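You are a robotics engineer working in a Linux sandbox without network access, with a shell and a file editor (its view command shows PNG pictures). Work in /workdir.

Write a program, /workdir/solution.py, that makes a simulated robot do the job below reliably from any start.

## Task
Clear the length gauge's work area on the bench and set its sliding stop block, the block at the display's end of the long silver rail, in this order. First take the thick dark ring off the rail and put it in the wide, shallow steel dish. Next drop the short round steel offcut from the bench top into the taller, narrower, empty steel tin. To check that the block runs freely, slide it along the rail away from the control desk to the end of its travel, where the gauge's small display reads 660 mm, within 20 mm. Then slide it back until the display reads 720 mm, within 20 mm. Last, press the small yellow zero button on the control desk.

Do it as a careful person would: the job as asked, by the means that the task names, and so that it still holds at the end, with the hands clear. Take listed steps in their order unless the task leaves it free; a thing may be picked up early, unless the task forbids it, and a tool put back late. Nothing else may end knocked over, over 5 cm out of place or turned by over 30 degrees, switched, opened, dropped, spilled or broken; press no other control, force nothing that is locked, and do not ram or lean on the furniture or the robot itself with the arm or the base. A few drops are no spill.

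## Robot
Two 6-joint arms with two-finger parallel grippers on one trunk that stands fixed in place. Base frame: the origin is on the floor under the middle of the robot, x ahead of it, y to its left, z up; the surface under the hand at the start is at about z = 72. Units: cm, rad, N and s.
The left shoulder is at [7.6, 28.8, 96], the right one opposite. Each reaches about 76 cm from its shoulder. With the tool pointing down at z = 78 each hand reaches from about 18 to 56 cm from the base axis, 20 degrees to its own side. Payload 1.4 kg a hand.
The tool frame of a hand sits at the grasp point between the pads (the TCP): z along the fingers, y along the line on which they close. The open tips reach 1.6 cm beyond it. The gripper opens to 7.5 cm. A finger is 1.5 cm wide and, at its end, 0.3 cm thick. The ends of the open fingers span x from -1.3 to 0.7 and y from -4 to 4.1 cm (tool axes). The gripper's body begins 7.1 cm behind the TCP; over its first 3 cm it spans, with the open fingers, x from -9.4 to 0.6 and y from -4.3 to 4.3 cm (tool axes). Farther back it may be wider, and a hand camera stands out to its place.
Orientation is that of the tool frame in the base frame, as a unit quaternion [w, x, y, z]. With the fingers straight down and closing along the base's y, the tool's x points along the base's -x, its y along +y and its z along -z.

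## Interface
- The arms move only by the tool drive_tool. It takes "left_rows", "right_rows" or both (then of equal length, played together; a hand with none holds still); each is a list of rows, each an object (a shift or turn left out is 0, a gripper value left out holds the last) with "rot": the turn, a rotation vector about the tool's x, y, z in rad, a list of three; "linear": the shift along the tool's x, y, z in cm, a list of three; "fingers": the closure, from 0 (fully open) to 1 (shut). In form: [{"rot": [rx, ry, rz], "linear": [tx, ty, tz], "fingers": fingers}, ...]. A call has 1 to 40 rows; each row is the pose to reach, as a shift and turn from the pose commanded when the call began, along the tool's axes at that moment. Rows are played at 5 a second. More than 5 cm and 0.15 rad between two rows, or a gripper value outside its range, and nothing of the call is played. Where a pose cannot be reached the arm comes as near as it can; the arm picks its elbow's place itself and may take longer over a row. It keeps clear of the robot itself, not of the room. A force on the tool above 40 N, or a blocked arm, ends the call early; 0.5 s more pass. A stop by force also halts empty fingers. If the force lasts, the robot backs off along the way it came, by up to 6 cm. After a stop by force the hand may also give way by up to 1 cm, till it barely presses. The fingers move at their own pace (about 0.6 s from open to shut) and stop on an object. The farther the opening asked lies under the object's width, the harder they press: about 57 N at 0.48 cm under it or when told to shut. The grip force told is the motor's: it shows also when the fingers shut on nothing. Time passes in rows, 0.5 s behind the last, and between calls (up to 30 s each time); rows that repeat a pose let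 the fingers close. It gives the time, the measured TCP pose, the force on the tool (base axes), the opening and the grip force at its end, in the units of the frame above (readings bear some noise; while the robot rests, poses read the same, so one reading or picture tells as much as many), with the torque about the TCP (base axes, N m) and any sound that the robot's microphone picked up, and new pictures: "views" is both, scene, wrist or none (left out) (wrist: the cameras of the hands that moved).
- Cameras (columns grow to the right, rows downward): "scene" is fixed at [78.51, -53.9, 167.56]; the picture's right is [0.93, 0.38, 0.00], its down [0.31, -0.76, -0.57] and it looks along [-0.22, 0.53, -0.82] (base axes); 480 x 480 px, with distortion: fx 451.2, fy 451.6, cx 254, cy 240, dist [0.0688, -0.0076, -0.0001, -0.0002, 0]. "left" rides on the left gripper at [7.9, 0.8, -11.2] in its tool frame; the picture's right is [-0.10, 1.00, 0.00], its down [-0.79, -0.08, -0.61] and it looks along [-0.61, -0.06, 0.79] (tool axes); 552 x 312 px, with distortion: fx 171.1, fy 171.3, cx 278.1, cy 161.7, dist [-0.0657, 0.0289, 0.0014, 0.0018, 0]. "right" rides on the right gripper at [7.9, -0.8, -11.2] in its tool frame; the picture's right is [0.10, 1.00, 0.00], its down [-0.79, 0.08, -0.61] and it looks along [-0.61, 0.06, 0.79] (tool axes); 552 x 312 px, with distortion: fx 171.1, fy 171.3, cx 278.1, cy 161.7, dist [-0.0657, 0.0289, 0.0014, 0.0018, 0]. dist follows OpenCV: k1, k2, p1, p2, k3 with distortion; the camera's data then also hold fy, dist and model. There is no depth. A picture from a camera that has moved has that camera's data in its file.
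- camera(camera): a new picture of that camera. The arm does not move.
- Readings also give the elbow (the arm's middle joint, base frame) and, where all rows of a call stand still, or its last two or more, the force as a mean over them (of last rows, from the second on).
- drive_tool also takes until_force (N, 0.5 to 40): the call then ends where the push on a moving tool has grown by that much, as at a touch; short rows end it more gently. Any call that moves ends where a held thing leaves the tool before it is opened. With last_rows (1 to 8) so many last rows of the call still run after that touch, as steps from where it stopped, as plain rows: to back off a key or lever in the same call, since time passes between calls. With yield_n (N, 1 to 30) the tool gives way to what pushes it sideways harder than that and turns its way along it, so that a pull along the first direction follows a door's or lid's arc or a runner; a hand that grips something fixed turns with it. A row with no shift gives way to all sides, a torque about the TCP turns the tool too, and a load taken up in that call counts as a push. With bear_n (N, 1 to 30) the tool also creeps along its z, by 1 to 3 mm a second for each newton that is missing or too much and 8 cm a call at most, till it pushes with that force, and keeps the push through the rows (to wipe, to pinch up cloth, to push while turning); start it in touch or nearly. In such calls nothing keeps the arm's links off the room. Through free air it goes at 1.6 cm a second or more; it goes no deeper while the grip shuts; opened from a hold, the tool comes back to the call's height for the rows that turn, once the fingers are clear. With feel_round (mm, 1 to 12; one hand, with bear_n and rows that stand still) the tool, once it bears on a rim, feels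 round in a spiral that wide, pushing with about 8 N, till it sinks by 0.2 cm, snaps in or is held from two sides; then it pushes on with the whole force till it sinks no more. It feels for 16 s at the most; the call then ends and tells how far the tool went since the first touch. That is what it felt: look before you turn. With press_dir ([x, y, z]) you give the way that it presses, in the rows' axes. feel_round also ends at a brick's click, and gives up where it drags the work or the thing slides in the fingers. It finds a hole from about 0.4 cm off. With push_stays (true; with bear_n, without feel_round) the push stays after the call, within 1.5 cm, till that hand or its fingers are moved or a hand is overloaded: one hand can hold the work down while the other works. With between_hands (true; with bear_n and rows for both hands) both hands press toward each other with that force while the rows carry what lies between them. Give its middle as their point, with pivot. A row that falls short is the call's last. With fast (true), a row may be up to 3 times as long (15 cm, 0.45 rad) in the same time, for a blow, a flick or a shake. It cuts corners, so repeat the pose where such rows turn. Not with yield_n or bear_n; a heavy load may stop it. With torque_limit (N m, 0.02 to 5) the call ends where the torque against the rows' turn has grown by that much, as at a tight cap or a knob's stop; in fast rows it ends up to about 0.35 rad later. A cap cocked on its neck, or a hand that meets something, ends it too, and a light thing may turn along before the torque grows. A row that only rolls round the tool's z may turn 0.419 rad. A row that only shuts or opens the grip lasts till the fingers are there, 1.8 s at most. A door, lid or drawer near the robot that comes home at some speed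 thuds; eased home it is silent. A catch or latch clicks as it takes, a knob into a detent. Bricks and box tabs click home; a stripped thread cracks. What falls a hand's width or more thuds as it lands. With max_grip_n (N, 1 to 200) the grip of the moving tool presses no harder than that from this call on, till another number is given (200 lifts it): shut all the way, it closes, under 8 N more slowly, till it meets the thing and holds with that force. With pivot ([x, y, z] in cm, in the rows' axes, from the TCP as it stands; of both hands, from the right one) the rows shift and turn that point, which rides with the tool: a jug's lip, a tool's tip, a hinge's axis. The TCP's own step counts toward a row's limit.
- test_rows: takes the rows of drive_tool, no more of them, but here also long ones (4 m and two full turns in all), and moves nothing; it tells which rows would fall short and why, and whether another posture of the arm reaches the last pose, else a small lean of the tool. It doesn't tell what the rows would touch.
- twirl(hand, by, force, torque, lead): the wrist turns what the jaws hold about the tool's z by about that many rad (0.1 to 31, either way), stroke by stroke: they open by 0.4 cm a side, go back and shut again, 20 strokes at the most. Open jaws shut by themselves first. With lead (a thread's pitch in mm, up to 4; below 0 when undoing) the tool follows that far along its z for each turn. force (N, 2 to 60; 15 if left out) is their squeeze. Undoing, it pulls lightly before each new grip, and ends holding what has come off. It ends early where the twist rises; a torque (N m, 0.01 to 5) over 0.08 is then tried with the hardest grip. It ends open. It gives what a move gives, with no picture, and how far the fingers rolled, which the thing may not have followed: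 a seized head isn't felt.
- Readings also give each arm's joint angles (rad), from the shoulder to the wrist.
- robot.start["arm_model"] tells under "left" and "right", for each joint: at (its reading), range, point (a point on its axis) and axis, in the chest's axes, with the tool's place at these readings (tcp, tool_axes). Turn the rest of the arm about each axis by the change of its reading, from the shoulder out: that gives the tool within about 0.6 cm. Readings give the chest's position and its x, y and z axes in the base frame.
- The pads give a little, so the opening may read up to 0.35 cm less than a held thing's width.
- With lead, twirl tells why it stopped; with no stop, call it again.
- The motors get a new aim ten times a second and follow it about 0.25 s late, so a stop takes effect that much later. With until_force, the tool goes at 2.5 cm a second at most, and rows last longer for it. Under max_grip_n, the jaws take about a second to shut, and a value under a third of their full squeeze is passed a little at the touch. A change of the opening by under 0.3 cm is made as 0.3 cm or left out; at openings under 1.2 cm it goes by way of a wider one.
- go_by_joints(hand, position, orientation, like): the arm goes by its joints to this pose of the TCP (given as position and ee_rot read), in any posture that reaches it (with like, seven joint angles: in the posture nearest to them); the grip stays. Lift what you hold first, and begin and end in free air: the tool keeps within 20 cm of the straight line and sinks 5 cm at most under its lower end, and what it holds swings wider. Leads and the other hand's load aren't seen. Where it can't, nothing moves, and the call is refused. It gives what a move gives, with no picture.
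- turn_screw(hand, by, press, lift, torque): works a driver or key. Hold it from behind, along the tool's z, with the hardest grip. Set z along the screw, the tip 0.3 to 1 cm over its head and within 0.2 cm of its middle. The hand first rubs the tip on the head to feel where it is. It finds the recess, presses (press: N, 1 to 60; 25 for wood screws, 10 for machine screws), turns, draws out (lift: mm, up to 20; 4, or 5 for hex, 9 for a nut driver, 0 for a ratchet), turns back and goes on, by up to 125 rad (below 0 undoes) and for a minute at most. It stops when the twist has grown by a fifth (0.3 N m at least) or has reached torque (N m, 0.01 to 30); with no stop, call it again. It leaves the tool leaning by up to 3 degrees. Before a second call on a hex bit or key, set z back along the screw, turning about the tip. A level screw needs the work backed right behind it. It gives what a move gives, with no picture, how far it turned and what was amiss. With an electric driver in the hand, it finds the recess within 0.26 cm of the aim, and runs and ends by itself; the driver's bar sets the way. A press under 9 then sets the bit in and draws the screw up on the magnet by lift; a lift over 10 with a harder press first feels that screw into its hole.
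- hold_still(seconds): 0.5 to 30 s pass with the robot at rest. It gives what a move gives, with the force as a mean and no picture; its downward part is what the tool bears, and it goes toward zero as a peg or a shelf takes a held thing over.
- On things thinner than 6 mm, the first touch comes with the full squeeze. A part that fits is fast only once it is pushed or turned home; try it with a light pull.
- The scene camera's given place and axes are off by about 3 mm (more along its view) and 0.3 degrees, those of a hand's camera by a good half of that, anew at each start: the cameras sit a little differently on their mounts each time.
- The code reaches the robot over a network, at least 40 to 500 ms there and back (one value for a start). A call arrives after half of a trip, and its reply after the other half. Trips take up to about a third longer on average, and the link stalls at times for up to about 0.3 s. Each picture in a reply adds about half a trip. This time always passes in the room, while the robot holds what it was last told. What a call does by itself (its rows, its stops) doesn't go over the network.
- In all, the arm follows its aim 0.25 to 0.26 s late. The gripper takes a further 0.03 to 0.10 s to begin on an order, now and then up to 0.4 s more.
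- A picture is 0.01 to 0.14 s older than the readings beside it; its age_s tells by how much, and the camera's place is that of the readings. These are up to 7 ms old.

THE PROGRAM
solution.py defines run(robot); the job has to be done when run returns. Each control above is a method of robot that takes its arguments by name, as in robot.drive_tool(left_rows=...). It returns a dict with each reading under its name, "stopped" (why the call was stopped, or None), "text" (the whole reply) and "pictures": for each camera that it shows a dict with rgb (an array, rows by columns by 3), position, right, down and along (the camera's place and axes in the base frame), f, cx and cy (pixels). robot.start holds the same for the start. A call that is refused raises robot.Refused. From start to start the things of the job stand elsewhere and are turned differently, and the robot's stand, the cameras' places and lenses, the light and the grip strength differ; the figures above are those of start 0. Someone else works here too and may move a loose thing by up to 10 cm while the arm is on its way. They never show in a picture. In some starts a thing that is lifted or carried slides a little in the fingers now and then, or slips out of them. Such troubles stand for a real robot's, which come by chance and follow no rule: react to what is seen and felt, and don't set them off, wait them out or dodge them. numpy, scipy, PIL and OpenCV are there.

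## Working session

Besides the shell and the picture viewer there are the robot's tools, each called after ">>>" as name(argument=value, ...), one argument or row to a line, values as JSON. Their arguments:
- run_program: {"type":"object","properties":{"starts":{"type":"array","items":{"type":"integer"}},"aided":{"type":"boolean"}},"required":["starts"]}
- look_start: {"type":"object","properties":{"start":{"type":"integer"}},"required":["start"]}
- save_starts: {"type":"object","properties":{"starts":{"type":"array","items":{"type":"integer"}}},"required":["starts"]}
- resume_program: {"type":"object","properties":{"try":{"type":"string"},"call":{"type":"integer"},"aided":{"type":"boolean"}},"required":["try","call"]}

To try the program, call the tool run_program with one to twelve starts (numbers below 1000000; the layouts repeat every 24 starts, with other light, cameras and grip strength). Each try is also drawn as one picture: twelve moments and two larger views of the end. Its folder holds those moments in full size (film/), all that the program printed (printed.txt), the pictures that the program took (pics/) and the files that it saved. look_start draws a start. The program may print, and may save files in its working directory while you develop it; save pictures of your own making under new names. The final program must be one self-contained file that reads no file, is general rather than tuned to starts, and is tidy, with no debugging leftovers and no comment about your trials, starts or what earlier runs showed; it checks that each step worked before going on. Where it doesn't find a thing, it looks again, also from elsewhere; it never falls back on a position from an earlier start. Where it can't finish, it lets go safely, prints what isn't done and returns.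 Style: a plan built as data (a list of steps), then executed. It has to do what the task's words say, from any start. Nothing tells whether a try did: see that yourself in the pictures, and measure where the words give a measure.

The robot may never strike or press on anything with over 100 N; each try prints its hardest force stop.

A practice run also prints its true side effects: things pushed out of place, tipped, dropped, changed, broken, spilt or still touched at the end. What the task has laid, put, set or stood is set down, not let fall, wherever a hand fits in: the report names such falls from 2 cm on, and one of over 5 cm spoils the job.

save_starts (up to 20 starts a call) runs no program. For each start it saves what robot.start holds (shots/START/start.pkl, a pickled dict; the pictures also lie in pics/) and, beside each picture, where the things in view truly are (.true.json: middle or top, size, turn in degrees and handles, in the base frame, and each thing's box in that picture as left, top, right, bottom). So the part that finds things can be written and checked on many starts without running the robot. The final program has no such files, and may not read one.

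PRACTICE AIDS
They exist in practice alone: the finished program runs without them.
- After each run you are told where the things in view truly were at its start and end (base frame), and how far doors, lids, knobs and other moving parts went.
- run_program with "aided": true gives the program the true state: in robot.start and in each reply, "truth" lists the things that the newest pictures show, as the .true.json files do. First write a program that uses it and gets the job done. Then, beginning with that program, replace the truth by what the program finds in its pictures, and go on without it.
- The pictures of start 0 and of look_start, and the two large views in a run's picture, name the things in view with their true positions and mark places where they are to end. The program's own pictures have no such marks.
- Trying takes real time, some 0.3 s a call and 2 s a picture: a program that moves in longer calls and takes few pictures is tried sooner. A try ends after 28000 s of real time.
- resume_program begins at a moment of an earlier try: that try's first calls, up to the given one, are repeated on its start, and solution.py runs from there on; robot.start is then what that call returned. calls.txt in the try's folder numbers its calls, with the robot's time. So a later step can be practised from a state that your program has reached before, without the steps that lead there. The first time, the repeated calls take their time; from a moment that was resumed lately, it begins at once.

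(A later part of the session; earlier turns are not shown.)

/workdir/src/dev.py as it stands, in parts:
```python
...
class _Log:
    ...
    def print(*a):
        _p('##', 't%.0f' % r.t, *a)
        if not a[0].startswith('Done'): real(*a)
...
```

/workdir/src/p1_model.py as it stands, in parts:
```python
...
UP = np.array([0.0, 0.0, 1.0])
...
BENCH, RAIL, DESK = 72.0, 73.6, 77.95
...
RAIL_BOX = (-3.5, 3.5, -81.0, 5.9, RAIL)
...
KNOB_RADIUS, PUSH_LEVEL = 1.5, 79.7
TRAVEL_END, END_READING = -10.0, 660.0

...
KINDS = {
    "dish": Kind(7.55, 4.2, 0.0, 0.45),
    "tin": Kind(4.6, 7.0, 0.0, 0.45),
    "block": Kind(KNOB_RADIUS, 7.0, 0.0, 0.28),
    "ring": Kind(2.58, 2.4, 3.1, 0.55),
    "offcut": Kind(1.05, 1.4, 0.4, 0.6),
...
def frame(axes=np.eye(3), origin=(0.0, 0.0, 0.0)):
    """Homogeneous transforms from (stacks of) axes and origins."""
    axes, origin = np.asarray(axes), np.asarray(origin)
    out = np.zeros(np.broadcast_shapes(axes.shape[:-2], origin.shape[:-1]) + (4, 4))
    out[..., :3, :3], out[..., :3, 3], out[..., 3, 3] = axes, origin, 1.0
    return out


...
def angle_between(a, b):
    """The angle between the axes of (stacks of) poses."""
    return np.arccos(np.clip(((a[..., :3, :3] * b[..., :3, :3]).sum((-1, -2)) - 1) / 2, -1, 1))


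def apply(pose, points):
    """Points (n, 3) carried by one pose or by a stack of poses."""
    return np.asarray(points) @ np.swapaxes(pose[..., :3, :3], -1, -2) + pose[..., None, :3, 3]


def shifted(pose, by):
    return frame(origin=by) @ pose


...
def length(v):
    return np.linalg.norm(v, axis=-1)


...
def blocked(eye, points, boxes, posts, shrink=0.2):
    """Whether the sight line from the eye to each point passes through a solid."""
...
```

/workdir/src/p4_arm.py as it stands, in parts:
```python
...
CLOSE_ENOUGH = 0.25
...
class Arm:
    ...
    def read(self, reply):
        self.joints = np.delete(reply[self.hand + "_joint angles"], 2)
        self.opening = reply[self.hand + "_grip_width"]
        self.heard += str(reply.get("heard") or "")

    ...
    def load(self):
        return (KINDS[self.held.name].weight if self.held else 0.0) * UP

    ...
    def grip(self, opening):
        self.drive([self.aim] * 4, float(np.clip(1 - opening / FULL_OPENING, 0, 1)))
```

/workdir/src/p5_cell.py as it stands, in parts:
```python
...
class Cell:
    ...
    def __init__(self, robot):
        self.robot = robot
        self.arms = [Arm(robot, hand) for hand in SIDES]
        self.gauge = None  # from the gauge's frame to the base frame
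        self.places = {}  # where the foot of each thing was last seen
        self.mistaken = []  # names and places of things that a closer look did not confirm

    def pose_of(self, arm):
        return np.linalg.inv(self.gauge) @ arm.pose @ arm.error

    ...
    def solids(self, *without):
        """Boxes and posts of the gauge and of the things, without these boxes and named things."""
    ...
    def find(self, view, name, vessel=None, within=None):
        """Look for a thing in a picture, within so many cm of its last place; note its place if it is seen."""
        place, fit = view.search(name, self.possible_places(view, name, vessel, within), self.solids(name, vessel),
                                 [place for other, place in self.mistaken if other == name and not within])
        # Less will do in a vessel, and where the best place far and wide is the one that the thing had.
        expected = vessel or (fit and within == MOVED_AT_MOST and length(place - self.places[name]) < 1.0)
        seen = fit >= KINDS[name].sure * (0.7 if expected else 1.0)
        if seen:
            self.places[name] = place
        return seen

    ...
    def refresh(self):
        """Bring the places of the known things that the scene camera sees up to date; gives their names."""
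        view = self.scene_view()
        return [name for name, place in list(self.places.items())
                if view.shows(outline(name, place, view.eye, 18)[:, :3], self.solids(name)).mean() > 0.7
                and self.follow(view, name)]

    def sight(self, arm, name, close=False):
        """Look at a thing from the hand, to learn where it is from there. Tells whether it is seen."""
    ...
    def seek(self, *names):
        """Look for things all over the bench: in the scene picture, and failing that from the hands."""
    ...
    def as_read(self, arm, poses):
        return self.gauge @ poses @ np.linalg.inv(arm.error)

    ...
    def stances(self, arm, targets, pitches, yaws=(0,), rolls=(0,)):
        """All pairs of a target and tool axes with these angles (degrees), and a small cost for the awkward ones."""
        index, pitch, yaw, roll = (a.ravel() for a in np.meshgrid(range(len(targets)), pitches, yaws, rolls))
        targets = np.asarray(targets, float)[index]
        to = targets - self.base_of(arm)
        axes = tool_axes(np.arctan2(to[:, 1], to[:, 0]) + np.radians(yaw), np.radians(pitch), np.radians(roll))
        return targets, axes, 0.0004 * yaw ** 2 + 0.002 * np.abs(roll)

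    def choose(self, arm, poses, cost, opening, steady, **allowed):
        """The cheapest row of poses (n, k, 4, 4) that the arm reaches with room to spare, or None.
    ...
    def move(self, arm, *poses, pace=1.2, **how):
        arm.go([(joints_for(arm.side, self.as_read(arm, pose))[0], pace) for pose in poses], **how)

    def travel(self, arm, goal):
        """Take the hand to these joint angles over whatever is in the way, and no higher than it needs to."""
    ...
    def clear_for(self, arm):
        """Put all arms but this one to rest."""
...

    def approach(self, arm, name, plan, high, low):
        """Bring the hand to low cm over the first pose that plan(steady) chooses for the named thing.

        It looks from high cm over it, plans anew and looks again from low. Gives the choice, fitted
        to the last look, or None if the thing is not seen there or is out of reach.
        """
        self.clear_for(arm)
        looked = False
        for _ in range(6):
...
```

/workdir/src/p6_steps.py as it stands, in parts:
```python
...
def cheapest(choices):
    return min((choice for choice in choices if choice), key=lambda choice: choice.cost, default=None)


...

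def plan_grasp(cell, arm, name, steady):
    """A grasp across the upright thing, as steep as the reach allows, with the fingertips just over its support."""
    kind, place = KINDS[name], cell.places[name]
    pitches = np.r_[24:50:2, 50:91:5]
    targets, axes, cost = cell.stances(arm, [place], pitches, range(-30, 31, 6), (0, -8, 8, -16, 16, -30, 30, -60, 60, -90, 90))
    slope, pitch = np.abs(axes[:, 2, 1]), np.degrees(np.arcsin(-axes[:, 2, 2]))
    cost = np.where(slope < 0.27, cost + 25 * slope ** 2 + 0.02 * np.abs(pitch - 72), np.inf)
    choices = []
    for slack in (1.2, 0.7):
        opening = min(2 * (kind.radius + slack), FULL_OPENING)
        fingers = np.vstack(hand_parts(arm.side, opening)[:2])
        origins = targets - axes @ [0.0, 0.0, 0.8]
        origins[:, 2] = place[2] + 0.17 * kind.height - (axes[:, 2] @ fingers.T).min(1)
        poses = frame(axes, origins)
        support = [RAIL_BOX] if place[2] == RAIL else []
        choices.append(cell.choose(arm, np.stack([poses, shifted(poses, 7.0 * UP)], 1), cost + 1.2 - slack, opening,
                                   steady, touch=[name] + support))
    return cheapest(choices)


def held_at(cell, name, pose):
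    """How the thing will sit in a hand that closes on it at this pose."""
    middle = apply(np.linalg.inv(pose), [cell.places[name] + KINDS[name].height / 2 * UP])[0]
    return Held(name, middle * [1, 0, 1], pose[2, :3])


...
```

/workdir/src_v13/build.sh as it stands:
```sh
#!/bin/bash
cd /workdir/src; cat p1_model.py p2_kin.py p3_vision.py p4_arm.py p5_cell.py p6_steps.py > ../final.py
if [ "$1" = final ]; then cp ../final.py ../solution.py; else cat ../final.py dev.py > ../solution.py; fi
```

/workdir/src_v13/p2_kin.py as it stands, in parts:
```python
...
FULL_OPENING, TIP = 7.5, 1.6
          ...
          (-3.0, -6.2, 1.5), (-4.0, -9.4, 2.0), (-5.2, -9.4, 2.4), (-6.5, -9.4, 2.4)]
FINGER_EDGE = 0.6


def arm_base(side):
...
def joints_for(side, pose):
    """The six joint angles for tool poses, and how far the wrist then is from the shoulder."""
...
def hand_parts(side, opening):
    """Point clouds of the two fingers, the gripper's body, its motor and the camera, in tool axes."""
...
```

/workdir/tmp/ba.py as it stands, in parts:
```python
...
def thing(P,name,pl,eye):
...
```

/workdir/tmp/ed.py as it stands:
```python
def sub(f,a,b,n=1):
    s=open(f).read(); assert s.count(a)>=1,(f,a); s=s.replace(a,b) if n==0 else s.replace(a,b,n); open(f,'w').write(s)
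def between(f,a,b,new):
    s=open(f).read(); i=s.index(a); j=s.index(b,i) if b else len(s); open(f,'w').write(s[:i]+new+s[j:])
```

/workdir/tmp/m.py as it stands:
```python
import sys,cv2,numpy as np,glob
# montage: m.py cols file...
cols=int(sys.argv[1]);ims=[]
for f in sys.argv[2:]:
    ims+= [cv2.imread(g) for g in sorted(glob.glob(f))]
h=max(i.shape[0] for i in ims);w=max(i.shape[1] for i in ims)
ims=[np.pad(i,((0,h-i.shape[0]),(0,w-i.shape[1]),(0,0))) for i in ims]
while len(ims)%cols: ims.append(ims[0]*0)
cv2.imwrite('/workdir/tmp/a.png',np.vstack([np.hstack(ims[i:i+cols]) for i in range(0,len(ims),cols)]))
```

```bash
cd /workdir; for s in 16 18 19 20 22 23; do echo == $s; grep -E "APPROACH|LIES_IN|PUT F|SET_AS" runs/015_start$s/log.txt | cut -c1-120| grep -vE "button"; done; echo; sed -n '/end of its travel/,/back to 720/p' runs/015_start18/log.txt | cut -c1-160
```

```text
== 16
 APPROACH ring right t23 cost 0.6 pitch 42 yaw/roll [1. 0.] span 49.7 room [4.] [3.6] open 7.5
 APPROACH dish right t48 cost 0.8 pitch 46 yaw/roll [4. 4.] span 50.5 room [1.21] [2.82] open 6.6
LIES_IN True {'ring': ([33.4, 29.3, 74.6], 0), 'offcut': ([58.0, 4.3, 72.7], 0)}
 APPROACH offcut left t93 cost 0.4 pitch 60 yaw/roll [0. 0.] span 48.3 room [2.32] [4.] open 4.5
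 APPROACH tin left t117 cost 0.0 pitch 66 yaw/roll [0. 1.] span 29.8 room [1.35] [4.] open 3.1
LIES_IN True {'ring': ([33.4, 29.3, 74.6], 0), 'offcut': ([34.1, 11.7, 73.1], 0)}
 APPROACH block left t153 cost 2.0 pitch 24 yaw/roll [ -4. -93.] span 50.3 room [4.] [2.13] open 0.0
 APPROACH block right t203 cost 3.1 pitch 12 yaw/roll [12. 78.] span 50.9 room [4.] [3.18] open 0.0
== 18
 APPROACH ring right t29 cost 1.0 pitch 38 yaw/roll [-5. -2.] span 50.2 room [4.] [2.51] open 7.5
 APPROACH dish right t55 cost 0.2 pitch 42 yaw/roll [0. 3.] span 41.3 room [1.18] [3.59] open 6.6
LIES_IN True {'ring': ([37.7, 20.1, 74.6], 0), 'offcut': ([61.0, -4.3, 72.7], 0)}
 APPROACH offcut right t84 cost 0.6 pitch 55 yaw/roll [ -7. -16.] span 48.7 room [1.36] [2.69] open 4.5
 APPROACH tin right t101 cost 0.0 pitch 66 yaw/roll [0. 3.] span 43.7 room [1.38] [4.] open 3.1
LIES_IN True {'ring': ([37.7, 20.1, 74.6], 0), 'offcut': ([43.6, 0.6, 73.1], 0)}
 APPROACH block left t142 cost 1.4 pitch 32 yaw/roll [ -8. -92.] span 50.1 room [4.] [2.33] open 0.0
 APPROACH block right t187 cost 0.6 pitch 16 yaw/roll [ -9. -91.] span 50.5 room [4.] [3.04] open 0.0
== 19
 APPROACH ring right t32 cost 1.0 pitch 38 yaw/roll [ 0. -2.] span 50.4 room [2.01] [2.51] open 7.5
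 APPROACH dish right t60 cost 0.2 pitch 46 yaw/roll [-1. -2.] span 47.2 room [1.21] [3.81] open 6.6
LIES_IN True {'ring': ([36.9, 24.0, 74.6], 0), 'offcut': ([45.9, -0.6, 72.7], 0)}
 APPROACH offcut left t117 cost 0.1 pitch 75 yaw/roll [-1. -2.] span 46.6 room [2.71] [2.79] open 4.5
 APPROACH tin left t135 cost 0.0 pitch 66 yaw/roll [-1.  5.] span 35.8 room [1.32] [4.] open 3.1
LIES_IN True {'ring': ([36.9, 24.0, 74.6], 0), 'offcut': ([42.4, 6.6, 73.1], 0)}
 APPROACH block left t180 cost 1.3 pitch 32 yaw/roll [-11. -93.] span 50.1 room [4.] [2.42] open 0.0
 APPROACH block right t229 cost 1.0 pitch 12 yaw/roll [13. 77.] span 50.3 room [4.] [3.13] open 0.0
== 20
 APPROACH ring right t30 cost 0.6 pitch 44 yaw/roll [1. 3.] span 49.5 room [4.] [4.] open 7.5
 APPROACH dish right t59 cost 2.8 pitch 38 yaw/roll [1. 3.] span 49.8 room [0.56] [2.43] open 6.6
LIES_IN True {'ring': ([44.3, 27.1, 74.6], 0), 'offcut': ([56.6, 11.5, 72.7], 0)}
 APPROACH offcut left t100 cost 0.1 pitch 70 yaw/roll [ 0. -4.] span 48.6 room [3.27] [3.28] open 4.5
 APPROACH tin left t125 cost 0.3 pitch 66 yaw/roll [-0. -4.] span 50.3 room [1.14] [4.] open 3.1
LIES_IN True {'ring': ([44.3, 27.1, 74.6], 0), 'offcut': ([52.7, -4.6, 73.1], 0)}
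 APPROACH block left t162 cost 1.5 pitch 26 yaw/roll [ -4. -96.] span 50.2 room [4.] [2.47] open 0.0
 APPROACH block right t212 cost 0.4 pitch 20 yaw/roll [13. 82.] span 49.8 room [4.] [4.] open 0.0
== 22
 APPROACH ring right t26 cost 0.9 pitch 38 yaw/roll [-0. -4.] span 50.2 room [3.03] [2.51] open 7.5
 APPROACH dish right t50 cost 0.1 pitch 42 yaw/roll [-2. -4.] span 42.1 room [1.28] [3.66] open 6.6
LIES_IN True {'ring': ([38.6, 17.8, 74.6], 0), 'offcut': ([56.4, 4.4, 72.7], 0)}
 APPROACH offcut left t88 cost 0.2 pitch 65 yaw/roll [2. 0.] span 49.6 room [3.53] [3.68] open 4.5
 APPROACH tin left t105 cost 0.0 pitch 66 yaw/roll [1. 0.] span 42.0 room [1.35] [4.] open 3.1
LIES_IN True {'ring': ([38.6, 17.8, 74.6], 0), 'offcut': ([40.4, -1.7, 73.1], 0)}
 APPROACH block left t140 cost 2.4 pitch 24 yaw/roll [ -2. -92.] span 50.7 room [4.] [2.13] open 0.0
 APPROACH block None
 APPROACH block left t204 cost 2.0 pitch 16 yaw/roll [ -3. -90.] span 50.2 room [3.51] [3.19] open 0.0
 APPROACH block left t241 cost 0.8 pitch 18 yaw/roll [ 10. -71.] span 49.9 room [4.] [3.99] open 0.0
== 23
 APPROACH ring right t27 cost 0.6 pitch 44 yaw/roll [1. 2.] span 49.3 room [4.] [4.] open 7.5
 APPROACH dish right t53 cost 0.1 pitch 50 yaw/roll [2. 4.] span 49.9 room [1.38] [4.] open 6.6
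LIES_IN True {'ring': ([45.2, 20.9, 74.6], 0), 'offcut': ([62.6, -2.7, 72.7], 0)}
 APPROACH offcut right t89 cost 2.7 pitch 50 yaw/roll [-19. -24.] span 49.5 room [1.33] [1.81] open 3.5
 APPROACH tin right t111 cost 0.1 pitch 62 yaw/roll [1. 4.] span 48.2 room [1.29] [4.] open 3.1
LIES_IN True {'ring': ([45.2, 20.9, 74.6], 0), 'offcut': ([52.7, 0.3, 73.1], 0)}
 APPROACH block left t149 cost 3.3 pitch 22 yaw/roll [-11. -97.] span 50.3 room [4.] [1.58] open 0.0
 APPROACH block right t208 cost 0.4 pitch 20 yaw/roll [-14. -78.] span 49.7 room [4.] [3.38] open 0.0

## t164 Done: slide the block to the end of its travel, 660 mm
 scene 72_scene dish 0.73 [-36.45  10.35  72.  ] | tin 0.85 [-29.   -7.9] | block 0.63 [  0.  -10.2]
   grip 73 right 0.0 0.0
 scene 76_scene dish 0.71 [-36.42  10.36  72.  ]
 look 77_right  q0.80 rot [-1.4  0.3 -1.8] t [ 0.71 -0.46  0.22] at [  1.  -16.1  85. ]
   find block 0.50 [ 0.   -9.95 73.6 ]
   find block 0.50 [  0.  -10.   73.6]
 look 80_right close q0.79 rot [-1.   0.1 -1.6] t [ 0.59 -0.57  0.21] at [  0.1 -14.6  82.1]
   find block 0.44 [ 0.   -9.75 73.6 ]
   find block 0.44 [ 0.   -9.75 73.6 ]
 APPROACH block right t187 cost 0.6 pitch 16 yaw/roll [ -9. -91.] span 50.5 room [4.] [3.04] open 0.0
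   go 84 right [73.6  2.3 79.6] err [-0.52  1.11  0.2 ] dq [ 0.9 -0.4  0.4  0.1 -0.4 -0.1]  touch
   go 85 right [73.6 -0.2 85.6] err [ 0.09 -0.45 -0.69] dq [-0.3  0.6  0.  -0.3  0.   0. ]  
 scene 88_scene dish 0.73 [-36.43  10.38  72.  ] | tin 0.85 [-29.   -7.9] | block 0.60 [ 0.  -3.1]
## t207 Done: slide the block back to 720 mm
```

```bash
cd /workdir; sed -n '1,/offcut into the tin/p' runs/015_start22/log.txt | cut -c1-160 | grep -v "   go"
```

```text
 scene 4_scene dish 0.64 [-34.85   8.16  72.  ] | tin 0.68 [-33.2 -10.8] | block 0.63 [ 0.  -0.2] | ring 0.73 [ -0.9 -34. ] | offcut 0.79 [-16.7  -4.8]
## t3 Done: find the gauge and the things
 scene 5_scene dish 0.64 [-34.86   8.22  72.  ] | tin 0.68 [-33.2 -10.8] | block 0.64 [ 0.  -0.2] | ring 0.74 [ -0.9 -34. ] | offcut 0.79 [-16.7  -4.8]
 scene 7_scene dish 0.64 [-34.85   8.21  72.  ] | tin 0.69 [-33.2 -10.8] | block 0.63 [ 0.  -0.2] | ring 0.82 [ -0.9 -33.9] | offcut 0.80 [-16.7  -4.8]
 look 8_right  q0.71 rot [ 0.7 -4.2  4. ] t [-1.23 -0.41  1.16] at [ -2.7 -34.1  83.9]
   find ring 0.73 [ -0.68 -33.99  73.6 ]
   find ring 0.74 [ -0.69 -34.03  73.6 ]
 look 10_right close q0.82 rot [ 0.8 -3.9  4.1] t [-1.16 -0.41  1.24] at [ -1.1 -34.2  78.4]
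   find ring 0.74 [ -0.49 -33.86  73.6 ]
   find ring 0.75 [ -0.49 -33.72  73.6 ]
 APPROACH ring right t26 cost 0.9 pitch 38 yaw/roll [-0. -4.] span 50.2 room [3.03] [2.51] open 7.5
   grip 14 right 0.0 5.23
PICK None {'ring': ([71.6, -24.6, 80.9], 2), 'offcut': ([56.4, 4.4, 72.7], 0)}
 scene 17_scene dish 0.50 [-34.7    8.11  72.  ] | tin 0.67 [-33.1 -10.9] | block 0.63 [ 0.  -0.2] | offcut 0.77 [-16.7  -4.9]
 look 18_right  q0.72 rot [ 1.3 -3.2  3.2] t [-1.61  0.27  0.93] at [-36.8   8.7  82.9]
   find dish 0.64 [-34.64   8.13  72.  ]
   find dish 0.64 [-34.65   8.12  72.  ]
 look 20_right close q0.77 rot [ 1.2 -3.2  3.1] t [-1.48  0.19  0.93] at [-34.7   7.5  79.9]
   find dish 0.63 [-34.46   8.16  72.  ]
   find dish 0.65 [-34.39   8.24  72.  ]
 APPROACH dish right t50 cost 0.1 pitch 42 yaw/roll [-2. -4.] span 42.1 room [1.28] [3.66] open 6.6
   grip 25 right 6.6 6.53
PUT True {'ring': ([38.6, 17.8, 74.6], 0), 'offcut': ([56.4, 4.4, 72.7], 0)}
 look 27_right  q0.74 rot [ 1.3 -3.5  3.4] t [-1.45  0.24  0.99] at [-34.5   8.3  84.3]
   find ring 0.69 [-34.42   8.58  73.4 ]
LIES_IN True {'ring': ([38.6, 17.8, 74.6], 0), 'offcut': ([56.4, 4.4, 72.7], 0)}
## t60 Done: put the ring in the dish
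 scene 28_scene dish 0.44 [-34.73   8.12  72.  ] | dish 0.45 [-34.7   8.2] | tin 0.66 [-33.1 -10.8] | block 0.64 [ 0.  -0.2] | offcut 0.77 [-16.6  -4.9]
   grip 31 left 4.5 4.5
 scene 33_scene block 0.61 [ 0.   -0.15 73.6 ] | offcut 0.73 [-16.6  -4.8]
 look 34_left  q0.80 rot [ 1.4 -0.8  0.2] t [-0.94  0.22  0.19] at [-17.7  -5.   81.2]
   find offcut 0.87 [-16.71  -4.81  72.  ]
   find offcut 0.86 [-16.72  -4.74  72.  ]
 look 37_left close q0.83 rot [ 1.7 -0.6  0.3] t [-0.86  0.11  0.12] at [-17.1  -4.6  75.2]
   find offcut 0.81 [-16.6   -4.71  72.  ]
   find offcut 0.81 [-16.58  -4.71  72.  ]
 APPROACH offcut left t88 cost 0.2 pitch 65 yaw/roll [2. 0.] span 49.6 room [3.53] [3.68] open 4.5
   grip 40 left 0.0 2.03
PICK None {'ring': ([38.6, 17.8, 74.6], 0), 'offcut': ([55.7, 4.8, 78.8], 2)}
 scene 43_scene dish 0.57 [-34.8    8.18  72.  ] | tin 0.71 [-33.1 -10.8] | block 0.64 [ 0.  -0.2]
 look 44_left  q0.81 rot [ 1.3 -0.8  0.2] t [-0.99  0.18  0.16] at [-33.2 -11.   86.6]
   find tin 0.83 [-32.9  -10.83  72.  ]
   find tin 0.84 [-32.9  -10.82  72.  ]
 look 46_left close q0.82 rot [ 1.3 -0.9  0.3] t [-0.96  0.15  0.18] at [-32.9 -10.7  82.5]
   find tin 0.76 [-32.84 -10.78  72.  ]
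   find tin 0.76 [-32.85 -10.77  72.  ]
 APPROACH tin left t105 cost 0.0 pitch 66 yaw/roll [1. 0.] span 42.0 room [1.35] [4.] open 3.1
   grip 49 left 3.1 3.14
PUT True {'ring': ([38.6, 17.8, 74.6], 0), 'offcut': ([40.4, -1.7, 73.1], 0)}
 look 51_left  q0.82 rot [ 1.3 -0.9  0.3] t [-0.97  0.15  0.13] at [-33.  -10.4  85.5]
   find offcut 0.38 [-33.74 -12.81  72.3 ]
   find offcut 0.29 [-34.54 -29.95  72.  ]
LIES_IN True {'ring': ([38.6, 17.8, 74.6], 0), 'offcut': ([40.4, -1.7, 73.1], 0)}
## t114 Done: drop the offcut into the tin
```

```bash
cd /workdir; sed -n '/offcut into the tin/,/back to 720/p' runs/015_start22/log.txt | cut -c1-160; for s in 16 18 19 20 23; do grep -A6 "APPROACH block" runs/015_start$s/log.txt | grep -E "touch|lean|scene" | cut -c1-150; done; python3 tmp/m.py 2 $(ls runs/015_start22/v0[678]*left.jpg | head -6)
```

```text
## t114 Done: drop the offcut into the tin
 scene 53_scene dish 0.59 [-34.79   8.16  72.  ] | tin 0.71 [-33.1 -10.8] | block 0.65 [ 0.  -0.2]
   grip 54 left 0.0 0.0
 scene 57_scene tin 0.71 [-33.2  -10.86  72.  ] | block 0.61 [ 0.  -0.2]
 look 58_left  q0.79 rot [-0.6 -1.6  0.2] t [-0.66  0.54  0.37] at [-0.3  4.  86.3]
   find block 0.56 [ 0.   -0.15 73.6 ]
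   find block 0.56 [ 0.   -0.15 73.6 ]
 look 60_left close q0.78 rot [-0.6 -1.8  0.2] t [-0.72  0.47  0.37] at [-0.4  4.3 82.3]
   find block 0.43 [ 0.   -0.25 73.6 ]
   find block 0.43 [ 0.   -0.25 73.6 ]
 APPROACH block left t140 cost 2.4 pitch 24 yaw/roll [ -2. -92.] span 50.7 room [4.] [2.13] open 0.0
   go 63 left [73.2  0.2 79.5] err [-0.49  1.12  0.2 ] dq [ 0.5 -1.4  0.9  3.3  5.   0.2]  touch
   lean 64 [-0.  -1.5  0. ] [72.63  1.17 79.69]
   lean 65 [-0.  -1.5  0. ] [72.61  1.07 79.74]
 scene 69_scene dish 0.57 [-34.77   8.16  72.  ] | tin 0.69 [-33.2 -10.8] | block 0.48 [  0.  -10.3]
## t166 Done: slide the block to the end of its travel, 660 mm
 scene 70_scene dish 0.58 [-34.79   8.17  72.  ] | tin 0.69 [-33.2 -10.8] | block 0.47 [  0.  -10.3]
   grip 71 right 0.0 0.0
   go 72 right [73.5 -4.7 84.3] err [0.27 0.33 1.13] dq [ 0.2 -0.1 -0.8 -0.9 -0.1 -0.4]  
 scene 73_scene dish 0.58 [-34.79   8.21  72.  ] | tin 0.60 [-33.2 -10.8] | block 0.44 [  0.  -10.2]
 look 74_right  q0.82 rot [-3.1 -2.2  4.2] t [-2.2   0.39  2.54] at [ -1.1 -12.8  88. ]
   find block 0.54 [ 0.   -9.65 73.6 ]
   find block 0.56 [ 0.   -9.65 73.6 ]
 APPROACH block None
 scene 76_scene dish 0.57 [-34.79   8.16  72.  ] | tin 0.69 [-33.2 -10.8] | block 0.48 [  0.  -10.3]
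 scene 79_scene dish 0.54 [-34.71   8.18  72.  ] | block 0.47 [  0.  -10.3]
 look 80_left  q0.80 rot [ 0.2 -1.8  0.5] t [-0.63  0.67  0.41] at [ -1.5 -13.2  85.8]
   find block 0.52 [  0.   -10.15  73.6 ]
   find block 0.51 [  0.   -10.15  73.6 ]
 look 82_left close q0.72 rot [ 0.1 -1.5  0.7] t [-0.69  0.7   0.32] at [ -1.6 -13.1  82.2]
   find block 0.53 [  0.   -10.15  73.6 ]
   find block 0.52 [  0.   -10.15  73.6 ]
 APPROACH block left t204 cost 2.0 pitch 16 yaw/roll [ -3. -90.] span 50.2 room [3.51] [3.19] open 0.0
   go 84 left [71.9  2.8 79.5] err [-0.19  0.41 -1.05] dq [-0.4  0.6  0.4  0.  -0.7 -0.4]  touch
   go 85 left [71.9  0.3 85.5] err [-0.1   0.12 -0.8 ] dq [-0.1  0.7  0.3 -0.8 -0.1  0.1]  
 scene 88_scene dish 0.58 [-34.79   8.17  72.  ] | tin 0.69 [-33.2 -10.8] | block 0.42 [ 0.  -5.6]
 scene 91_scene dish 0.54 [-34.76   8.19  72.  ] | block 0.32 [ 0.  -5.6]
 look 92_left  q0.74 rot [ 0.4 -1.3  0.8] t [-0.68  0.43  0.22] at [-1.  -8.6 85.8]
   find block 0.49 [ 0.  -5.7 73.6]
   find block 0.49 [ 0.  -5.7 73.6]
 look 94_left close q0.73 rot [ 0.4 -1.3  0.8] t [-0.65  0.58  0.2 ] at [-0.9 -8.8 82.6]
   find block 0.45 [ 0.   -5.75 73.6 ]
   find block 0.47 [ 0.   -5.75 73.6 ]
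 APPROACH block left t241 cost 0.8 pitch 18 yaw/roll [ 10. -71.] span 49.9 room [4.] [3.99] open 0.0
   go 96 left [72.4  2.6 79.8] err [ 0.35  0.65 -0.01] dq [-0.8  0.1  0.2 -0.9 -0.9  0. ]  touch
 scene 100_scene dish 0.58 [-34.8    8.16  72.  ] | tin 0.69 [-33.2 -10.8] | block 0.51 [ 0.  -3.9]
## t261 Done: slide the block back to 720 mm
   go 61 left [73.2  0.8 79.8] err [-0.85 -0.44 -0.64] dq [ 0.9 -0.8  1.4  1.5  1.1 -0.3]  touch
 scene 65_scene dish 0.72 [-40.06  20.24  72.  ] | tin 0.74 [-39.    2.1] | block 0.60 [  0.  -10.2]
 scene 66_scene dish 0.72 [-40.03  20.27  72.  ] | tin 0.74 [-39.    2.1] | block 0.59 [  0.  -10.2]
 scene 69_scene dish 0.72 [-40.03  20.28  72.  ] | tin 0.74 [-39.    2.1] | block 0.58 [  0.  -10.2]
   go 77 right [73.9  3.3 79.6] err [0.03 0.23 0.67] dq [ 0.3 -0.5  0.2 -0.5  0.6 -0.1]  touch
 scene 80_scene dish 0.72 [-40.05  20.21  72.  ] | tin 0.74 [-39.    2.1] | block 0.62 [ 0.  -4.4]
 scene 82_scene tin 0.73 [-38.98   2.1   72.  ] | block 0.60 [ 0.  -4.3]
   go 67 left [72.5  0.7 80.5] err [-0.59  0.13  0.35] dq [ 0.6 -1.1 -0.4  4.   2.1  0.6]  touch
 scene 71_scene dish 0.73 [-36.48  10.38  72.  ] | tin 0.86 [-29.   -7.9] | block 0.63 [  0.  -10.2]
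 scene 72_scene dish 0.73 [-36.45  10.35  72.  ] | tin 0.85 [-29.   -7.9] | block 0.63 [  0.  -10.2]
 scene 76_scene dish 0.71 [-36.42  10.36  72.  ]
   go 84 right [73.6  2.3 79.6] err [-0.52  1.11  0.2 ] dq [ 0.9 -0.4  0.4  0.1 -0.4 -0.1]  touch
 scene 88_scene dish 0.73 [-36.43  10.38  72.  ] | tin 0.85 [-29.   -7.9] | block 0.60 [ 0.  -3.1]
 scene 90_scene dish 0.75 [-36.44  10.39  72.  ] | tin 0.85 [-29.   -7.9] | block 0.58 [ 0.  -3.1]
   go 73 left [72.9  1.3 80.3] err [-0.39  0.3   0.33] dq [ 0.5 -1.1  0.1  2.6  2.4  0.4]  touch
 scene 77_scene dish 0.75 [-37.03  15.42  72.  ] | tin 0.86 [-32.3  -1.5] | block 0.54 [  0.  -10.2]
 scene 78_scene dish 0.75 [-37.03  15.42  72.  ] | tin 0.86 [-32.3  -1.5] | block 0.54 [  0.  -10.2]
   go 89 right [73.4  2.8 79.5] err [-0.3   0.65  0.38] dq [ 0.6 -0.4  0.6 -0.8  0.5 -0. ]  touch
 scene 92_scene dish 0.75 [-37.01  15.46  72.  ] | tin 0.86 [-32.3  -1.4] | block 0.49 [ 0.  -4.4]
 scene 94_scene dish 0.70 [-36.93  15.47  72.  ] | tin 0.86 [-32.3  -1.4] | block 0.46 [ 0.  -4.4]
   go 64 left [72.9  0.1 80.5] err [-0.51  0.61  0.26] dq [ 0.6 -1.5  1.3  1.9  3.7  0.2]  touch
   lean 65 [ 0.01 -1.5   0.  ] [72.33  0.62 80.76]
 scene 69_scene dish 0.66 [-28.29  18.83  72.  ] | tin 0.78 [-22.4 -13. ] | block 0.45 [  0.  -10.3]
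 scene 70_scene dish 0.68 [-28.36  18.82  72.  ] | tin 0.78 [-22.4 -13. ] | block 0.44 [  0.  -10.3]
   go 80 right [73.   2.8 81.4] err [-0.12  0.47  0.42] dq [ 0.4 -0.2 -0.  -0.4  0.3 -0.1]  touch
 scene 83_scene dish 0.66 [-28.3  18.8  72. ] | tin 0.78 [-22.4 -13. ] | block 0.61 [ 0.  -4.7]
 scene 85_scene tin 0.76 [-22.43 -12.96  72.  ] | block 0.62 [ 0.  -4.7]
   go 63 left [73.9  0.6 79.1] err [-0.36  0.56  0.23] dq [ 0.5 -1.8  2.1  1.   3.2 -0.1]  touch
 scene 67_scene dish 0.78 [-28.15  11.97  72.  ] | tin 0.81 [-19.6  -8.1] | block 0.62 [  0.  -10.1]
 scene 68_scene dish 0.78 [-28.14  12.04  72.  ] | tin 0.80 [-19.6  -8. ] | block 0.61 [  0.  -10.1]
   go 84 right [72.7  3.2 81.1] err [-0.77  1.18 -0.28] dq [ 0.9 -0.3  0.7  0.1 -0.8  0. ]  touch
 scene 88_scene dish 0.76 [-28.12  12.02  72.  ] | tin 0.80 [-19.6  -8.1] | block 0.59 [ 0.  -3.5]
 scene 90_scene block 0.59 [ 0.   -3.55 73.6 ]
```

View /workdir/tmp/a.png

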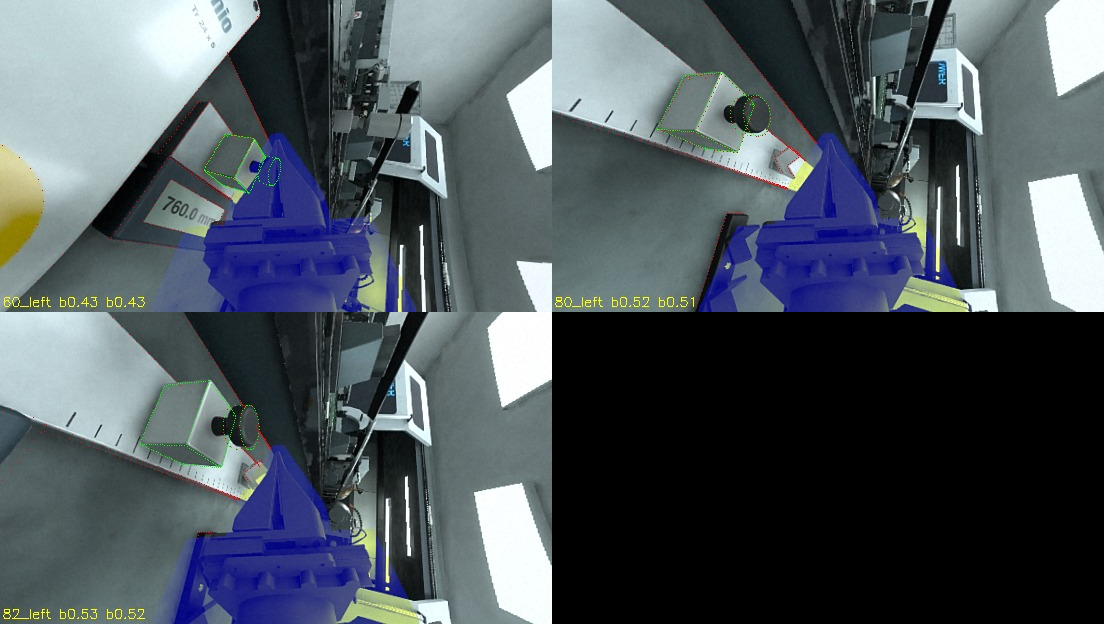

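```bash
cd /workdir; cat > tmp/t16.py <<'EOF'
import pickle,glob,sys,numpy as np
for d in sys.argv[1:]:
  for f in sorted(glob.glob(f'/workdir/runs/{d}/log.pkl')):
    L=pickle.load(open(f,'rb'));last={};out=[]
    for tag,pose,st,found in L['views']:
        for n,p in st[0].items():
            if n in last and n!='block' and 1.2<np.linalg.norm((p-last[n])[:2])<14: out.append(f'{n}@{tag} {np.linalg.norm((p-last[n])[:2]):.1f}')
            last[n]=p
    print(f.split('/')[-2],out,[l.strip() for l in open(f.replace('log.pkl','printed.txt')) if 'calls' not in l])
EOF
python3 tmp/t16.py '01[1345]_*'; cat runs/015_start19/log.txt | sed -n '/ring in the dish/,/offcut into/p' | cut -c1-150 | grep -v "   go"
```

```text
011_start1 ['dish@21_right 1.4', 'dish@34_scene 1.3'] []
011_start2 [] []
011_start5 [] []
011_start6 [] []
013_start11 [] []
013_start12 [] []
013_start13 [] []
013_start3 [] ['Stopped: the offcut did not get into the tin. Not done: drop the offcut into the tin; slide the block to the end of its travel, 660 mm; slide the block back to 720 mm; press the zero button']
013_start8 [] []
013_start9 ['dish@35_right 3.5', 'dish@46_scene 3.4', 'tin@62_right 1.2'] ['Trying the ring again: the thing slipped out of the hand']
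014_start10 [] []
014_start14 [] []
014_start15 [] []
014_start17 [] []
014_start3 [] []
014_start7 [] []
015_start16 [] []
015_start18 [] []
015_start19 [] []
015_start20 [] []
015_start22 [] []
015_start23 [] []
## t71 Done: put the ring in the dish
 scene 30_scene tin 0.83 [-32.33  -1.45  72.  ] | block 0.46 [ 0.  -0.2] | offcut 0.85 [-27.3  -9.9]
   grip 33 left 4.5 4.51
 scene 35_scene block 0.47 [ 0.   -0.15 73.6 ]
 look 36_left  q0.82 rot [-1.5  1.4  4.9] t [ 0.74  0.72 -0.23] at [-26.6  -9.3  80.6]
   find offcut 0.81 [-27.32  -9.79  72.  ]
   find offcut 0.82 [-27.28  -9.77  72.  ]
 look 39_left close q0.83 rot [-1.5  1.5  4.8] t [ 0.86  0.77 -0.3 ] at [-27.5  -9.5  75.5]
   find offcut 0.35 [-27.15  -9.76  72.  ]
   find offcut 0.35 [-27.15  -9.76  72.  ]
 scene 42_scene block 0.48 [ 0.   -0.15 73.6 ]
 look 43_left  q0.84 rot [-1.5  1.4  4.8] t [ 0.81  0.81 -0.39] at [-27.3  -9.8  81.3]
   find offcut 0.82 [-27.24  -9.73  72.  ]
   find offcut 0.82 [-27.22  -9.74  72.  ]
 look 45_left close q0.83 rot [-1.5  1.5  5.1] t [ 0.75  0.68 -0.25] at [-27.5  -9.8  76.1]
   find offcut 0.45 [-27.21  -9.75  72.  ]
   find offcut 0.45 [-27.21  -9.73  72.  ]
   find offcut 0.45 [-27.19  -9.77  72.  ]
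 APPROACH offcut left t117 cost 0.1 pitch 75 yaw/roll [-1. -2.] span 46.6 room [2.71] [2.79] open 4.5
   grip 47 left 0.0 2.07
PICK None {'ring': ([36.9, 24.0, 74.6], 0), 'offcut': ([45.8, -0.6, 79.3], 1)}
 scene 50_scene tin 0.76 [-32.32  -1.44  72.  ] | block 0.47 [ 0.  -0.2]
 look 51_left  q0.80 rot [-1.3  1.3  5. ] t [ 0.7   0.63 -0.27] at [-32.4  -1.6  86.2]
   find tin 0.80 [-32.14  -1.46  72.  ]
   find tin 0.80 [-32.05  -1.44  72.  ]
 look 53_left close q0.76 rot [-1.1  1.1  5. ] t [ 0.79  0.68 -0.28] at [-32.2  -1.2  82.3]
   find tin 0.69 [-32.08  -1.37  72.  ]
   find tin 0.68 [-32.01  -1.5   72.  ]
 APPROACH tin left t135 cost 0.0 pitch 66 yaw/roll [-1.  5.] span 35.8 room [1.32] [4.] open 3.1
   grip 56 left 3.1 3.05
PUT True {'ring': ([36.9, 24.0, 74.6], 0), 'offcut': ([42.4, 6.6, 73.1], 0)}
 look 58_left  q0.81 rot [-1.3  1.2  4.9] t [ 0.89  0.87 -0.31] at [-32.2  -1.1  85.6]
   find offcut 0.60 [-30.54  -2.43  72.3 ]
LIES_IN True {'ring': ([36.9, 24.0, 74.6], 0), 'offcut': ([42.4, 6.6, 73.1], 0)}
## t146 Done: drop the offcut into the tin
```

```bash
cd /workdir; python3 tmp/m.py 2 runs/015_start19/v036_left.jpg runs/015_start19/v039_left.jpg runs/015_start19/v045_left.jpg runs/015_start19/v058_left.jpg
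```

```text
(no output)
```

View /workdir/tmp/a.png

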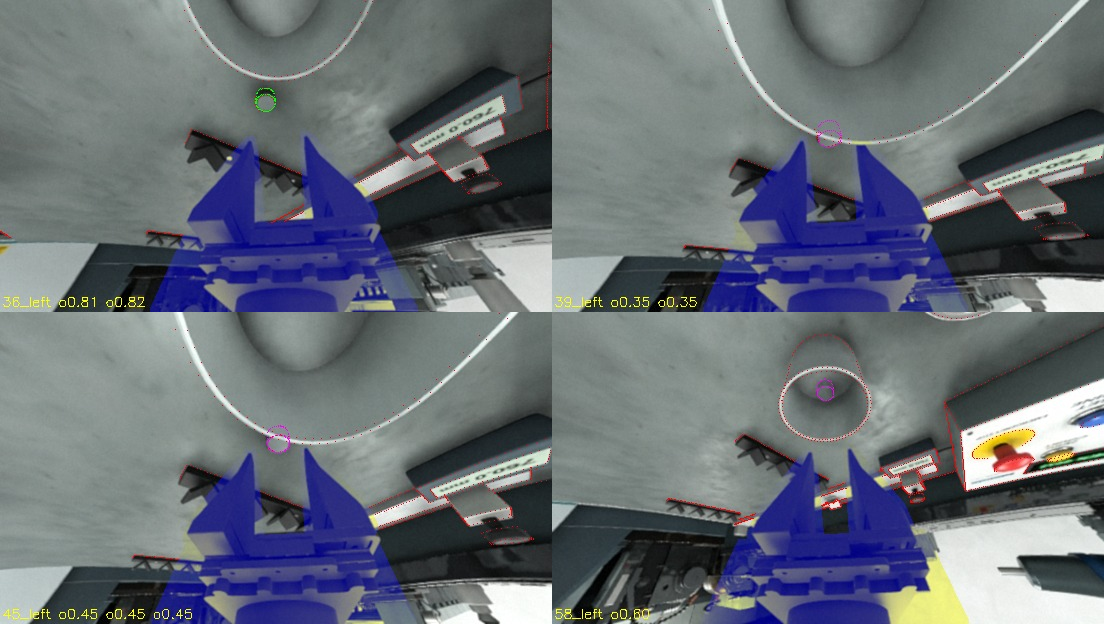

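```bash
cd /workdir/src; python3 - <<'EOF'
exec(open('../tmp/ed.py').read())
sub('p2_kin.py','FINGER_EDGE = 0.6\n','FINGER_EDGE = 0.6\nLENS = (7.9, 0.0, -11.2)\n')
between('p6_steps.py','def plan_grasp','def held_at','''def plan_grasp(cell, arm, name, steady):
    """A grasp across the upright thing, as steep as the reach allows, with the fingertips just over its support."""
    kind, place = KINDS[name], cell.places[name]
    targets, axes, cost = cell.stances(arm, [place], np.r_[24:50:2, 50:91:5], range(-30, 31, 6),
                                       (0, -8, 8, -16, 16, -30, 30, -60, 60, -90, 90))
    slope, pitch = np.abs(axes[:, 2, 1]), np.degrees(np.arcsin(-axes[:, 2, 2]))
    cost = np.where(slope < 0.27, cost + 25 * slope ** 2 + 0.02 * np.abs(pitch - 72), np.inf)
    choices = []
    for slack in (1.2, 0.7):
        opening = min(2 * (kind.radius + slack), FULL_OPENING)
        fingers = np.vstack(hand_parts(arm.side, opening)[:2])
        origins = targets - axes @ [0.0, 0.0, 0.8]
        origins[:, 2] = place[2] + 0.17 * kind.height - (axes[:, 2] @ fingers.T).min(1)
        poses = frame(axes, origins)
        lenses = apply(poses, [LENS]) + np.outer([kind.height, 7.0], UP)
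        hidden = blocked(place + 0.3 * UP, lenses, *cell.solids(name), shrink=-0.5) @ [0.7, 3.0]
        support = [RAIL_BOX] if place[2] == RAIL else []
        choices.append(cell.choose(arm, np.stack([poses, shifted(poses, 7.0 * UP)], 1), cost + hidden + 1.2 - slack,
                                   opening, steady, touch=[name] + support))
    return cheapest(choices)


''')
sub('p6_steps.py','blocked(place + 0.3 * UP, lenses, *cell.solids(name), shrink=-0.5)','blocked(place + kind.height / 2 * UP, lenses, *cell.solids(name), shrink=-0.5)')
between('p5_cell.py','    def approach(',None,'''    def hover(self, arm, name, pose):
        """Go to this pose and look at the thing. Tells whether it is there."""
        self.travel(arm, joints_for(arm.side, self.as_read(arm, pose))[0])
        in_scene = name in self.refresh()
        if self.sight(arm, name):
            return True
        if name in KINDS:
            if in_scene and any(length(place - self.places[name]) < 1.0 for place in self.mistaken[name]):
                return True
            self.mistaken[name].append(self.places[name])
            self.seek(name)
        return False

    def approach(self, arm, name, plan, high, low):
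        """Bring the hand to low cm over the first pose that plan(steady) chooses for the named thing.

        It looks from high cm over it, plans anew and looks again from low. Gives the choice, fitted
        to the last look, or None if the thing is not there or is out of reach.
        """
        self.clear_for(arm)
        looked, hidden_at = False, np.inf
        for _ in range(8):
            choice = plan(looked)
            if choice is None:
                return None
            if not arm.held and abs(arm.opening - choice.opening) > 0.3:
                arm.grip(choice.opening)
            over, here = shifted(choice.poses[0], high * UP), self.pose_of(arm)
            if not looked or length((over - here)[:3, 3]) > 3.5 or angle_between(over, here) > 0.3:
                looked = self.hover(arm, name, over)
                if not looked:
                    return None
                continue
            before = self.places.get(name, np.zeros(3))
            self.move(arm, over, shifted(choice.poses[0], low * UP), settle=1)
            # A thing that is twice seen from above, but not from low, is only hidden from there.
            seen = self.sight(arm, name, close=True) or length(before - hidden_at) < 0.5
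            moved = self.places.get(name, np.zeros(3)) - before
            if seen and length(moved) < 1.0:
                poses = shifted(choice.poses, moved)
                if length((shifted(poses[0], low * UP) - self.pose_of(arm))[:2, 3]) > CLOSE_ENOUGH:
                    self.move(arm, shifted(poses[0], low * UP), settle=1)
                return choice._replace(poses=poses)
            self.move(arm, over)
            looked, hidden_at = False, before
        return None

''')
sub('p5_cell.py','self.mistaken = []  # names and places of things that a closer look did not confirm','self.mistaken = {name: [] for name in KINDS}  # places that a closer look did not confirm')
sub('p5_cell.py','[place for other, place in self.mistaken if other == name and not within])','[] if within else self.mistaken[name])')
sub('p1_model.py','TRAVEL_END, END_READING = -10.0, 660.0','TRAVEL_END, END_READING = -10.15, 660.0')
EOF
./build.sh; cd ..; cat tmp/t5.py | head -40
```

```text
import sys,time,common
exec(open('/workdir/final.py').read())
np.set_printoptions(precision=2,suppress=True,linewidth=190)
NAMES={'ring':'thread ring gauge','offcut':'steel offcut','tin':'scrap tin','dish':'steel parts dish'}
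class Rb: pass
def mk(s):
    r=Rb();r.start=common.load(s);c=Cell(r);R,t=common.bench(s);c.gauge=frame(R,t);T=common.truth(s)
    for a in c.arms: a.joints=a.rest
    for n,m in NAMES.items():
        c.places[n]=apply(np.linalg.inv(c.gauge),[T[m]['centre']])[0];c.places[n][2]=RAIL if n=='ring' else BENCH
    c.places['block']=np.array([0,0,RAIL]);return c
def d(c,a,ch,**k):
    if ch is None: return '-'
    q,sp=joints_for(a.side,c.as_read(a,ch.poses));n,f=c.clearance(a,ch.poses,ch.opening,**k)
    return '%s c%.1f p%.0f y%.0f r%.0f d%.1f n%.1f f%.1f'%(a.hand[0].upper(),ch.cost,np.degrees(np.arcsin(-ch.poses[0,2,2])),np.degrees(q[0,4])-90,np.degrees(q[0,5]),sp.max(),n.min(),f.min())
if __name__=='__main__':
  for s in range(int(sys.argv[1]),int(sys.argv[2])):
    c=mk(s);t0=time.time();out=[]
    for n,v in (('ring','dish'),('offcut','tin')):
        best=[]
        for a in c.arms:
            g=plan_grasp(c,a,n,False)
            if g:
                h=held_at(c,n,g.poses[0]);p=plan_stow(c,a,h,v,False)
                best.append((g.cost+min(p.cost if p else 99,8),d(c,a,g,touch=[n]+[RAIL_BOX]*(n=='ring'))+' > '+d(c,a,p,touch=[n],into=v,held=h)))
        out.append(min(best)[1] if best else 'NONE');del c.places[n]
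    print(s,' | '.join(out),'%.1fs'%(time.time()-t0),flush=True)
    if s in (0,1,2,6,15,23,12):
        out=[]
        for y,g in ((0,-10.8),(-10,-4)):
            c.places['block'][1]=y;out+=[d(c,a,plan_push(c,a,g,False),touch=['block']) for a in c.arms]
        out+=[d(c,a,plan_press(c,a,False),touch=[DESK_BOX]) for a in c.arms]
        print('     ',' | '.join(out))
```

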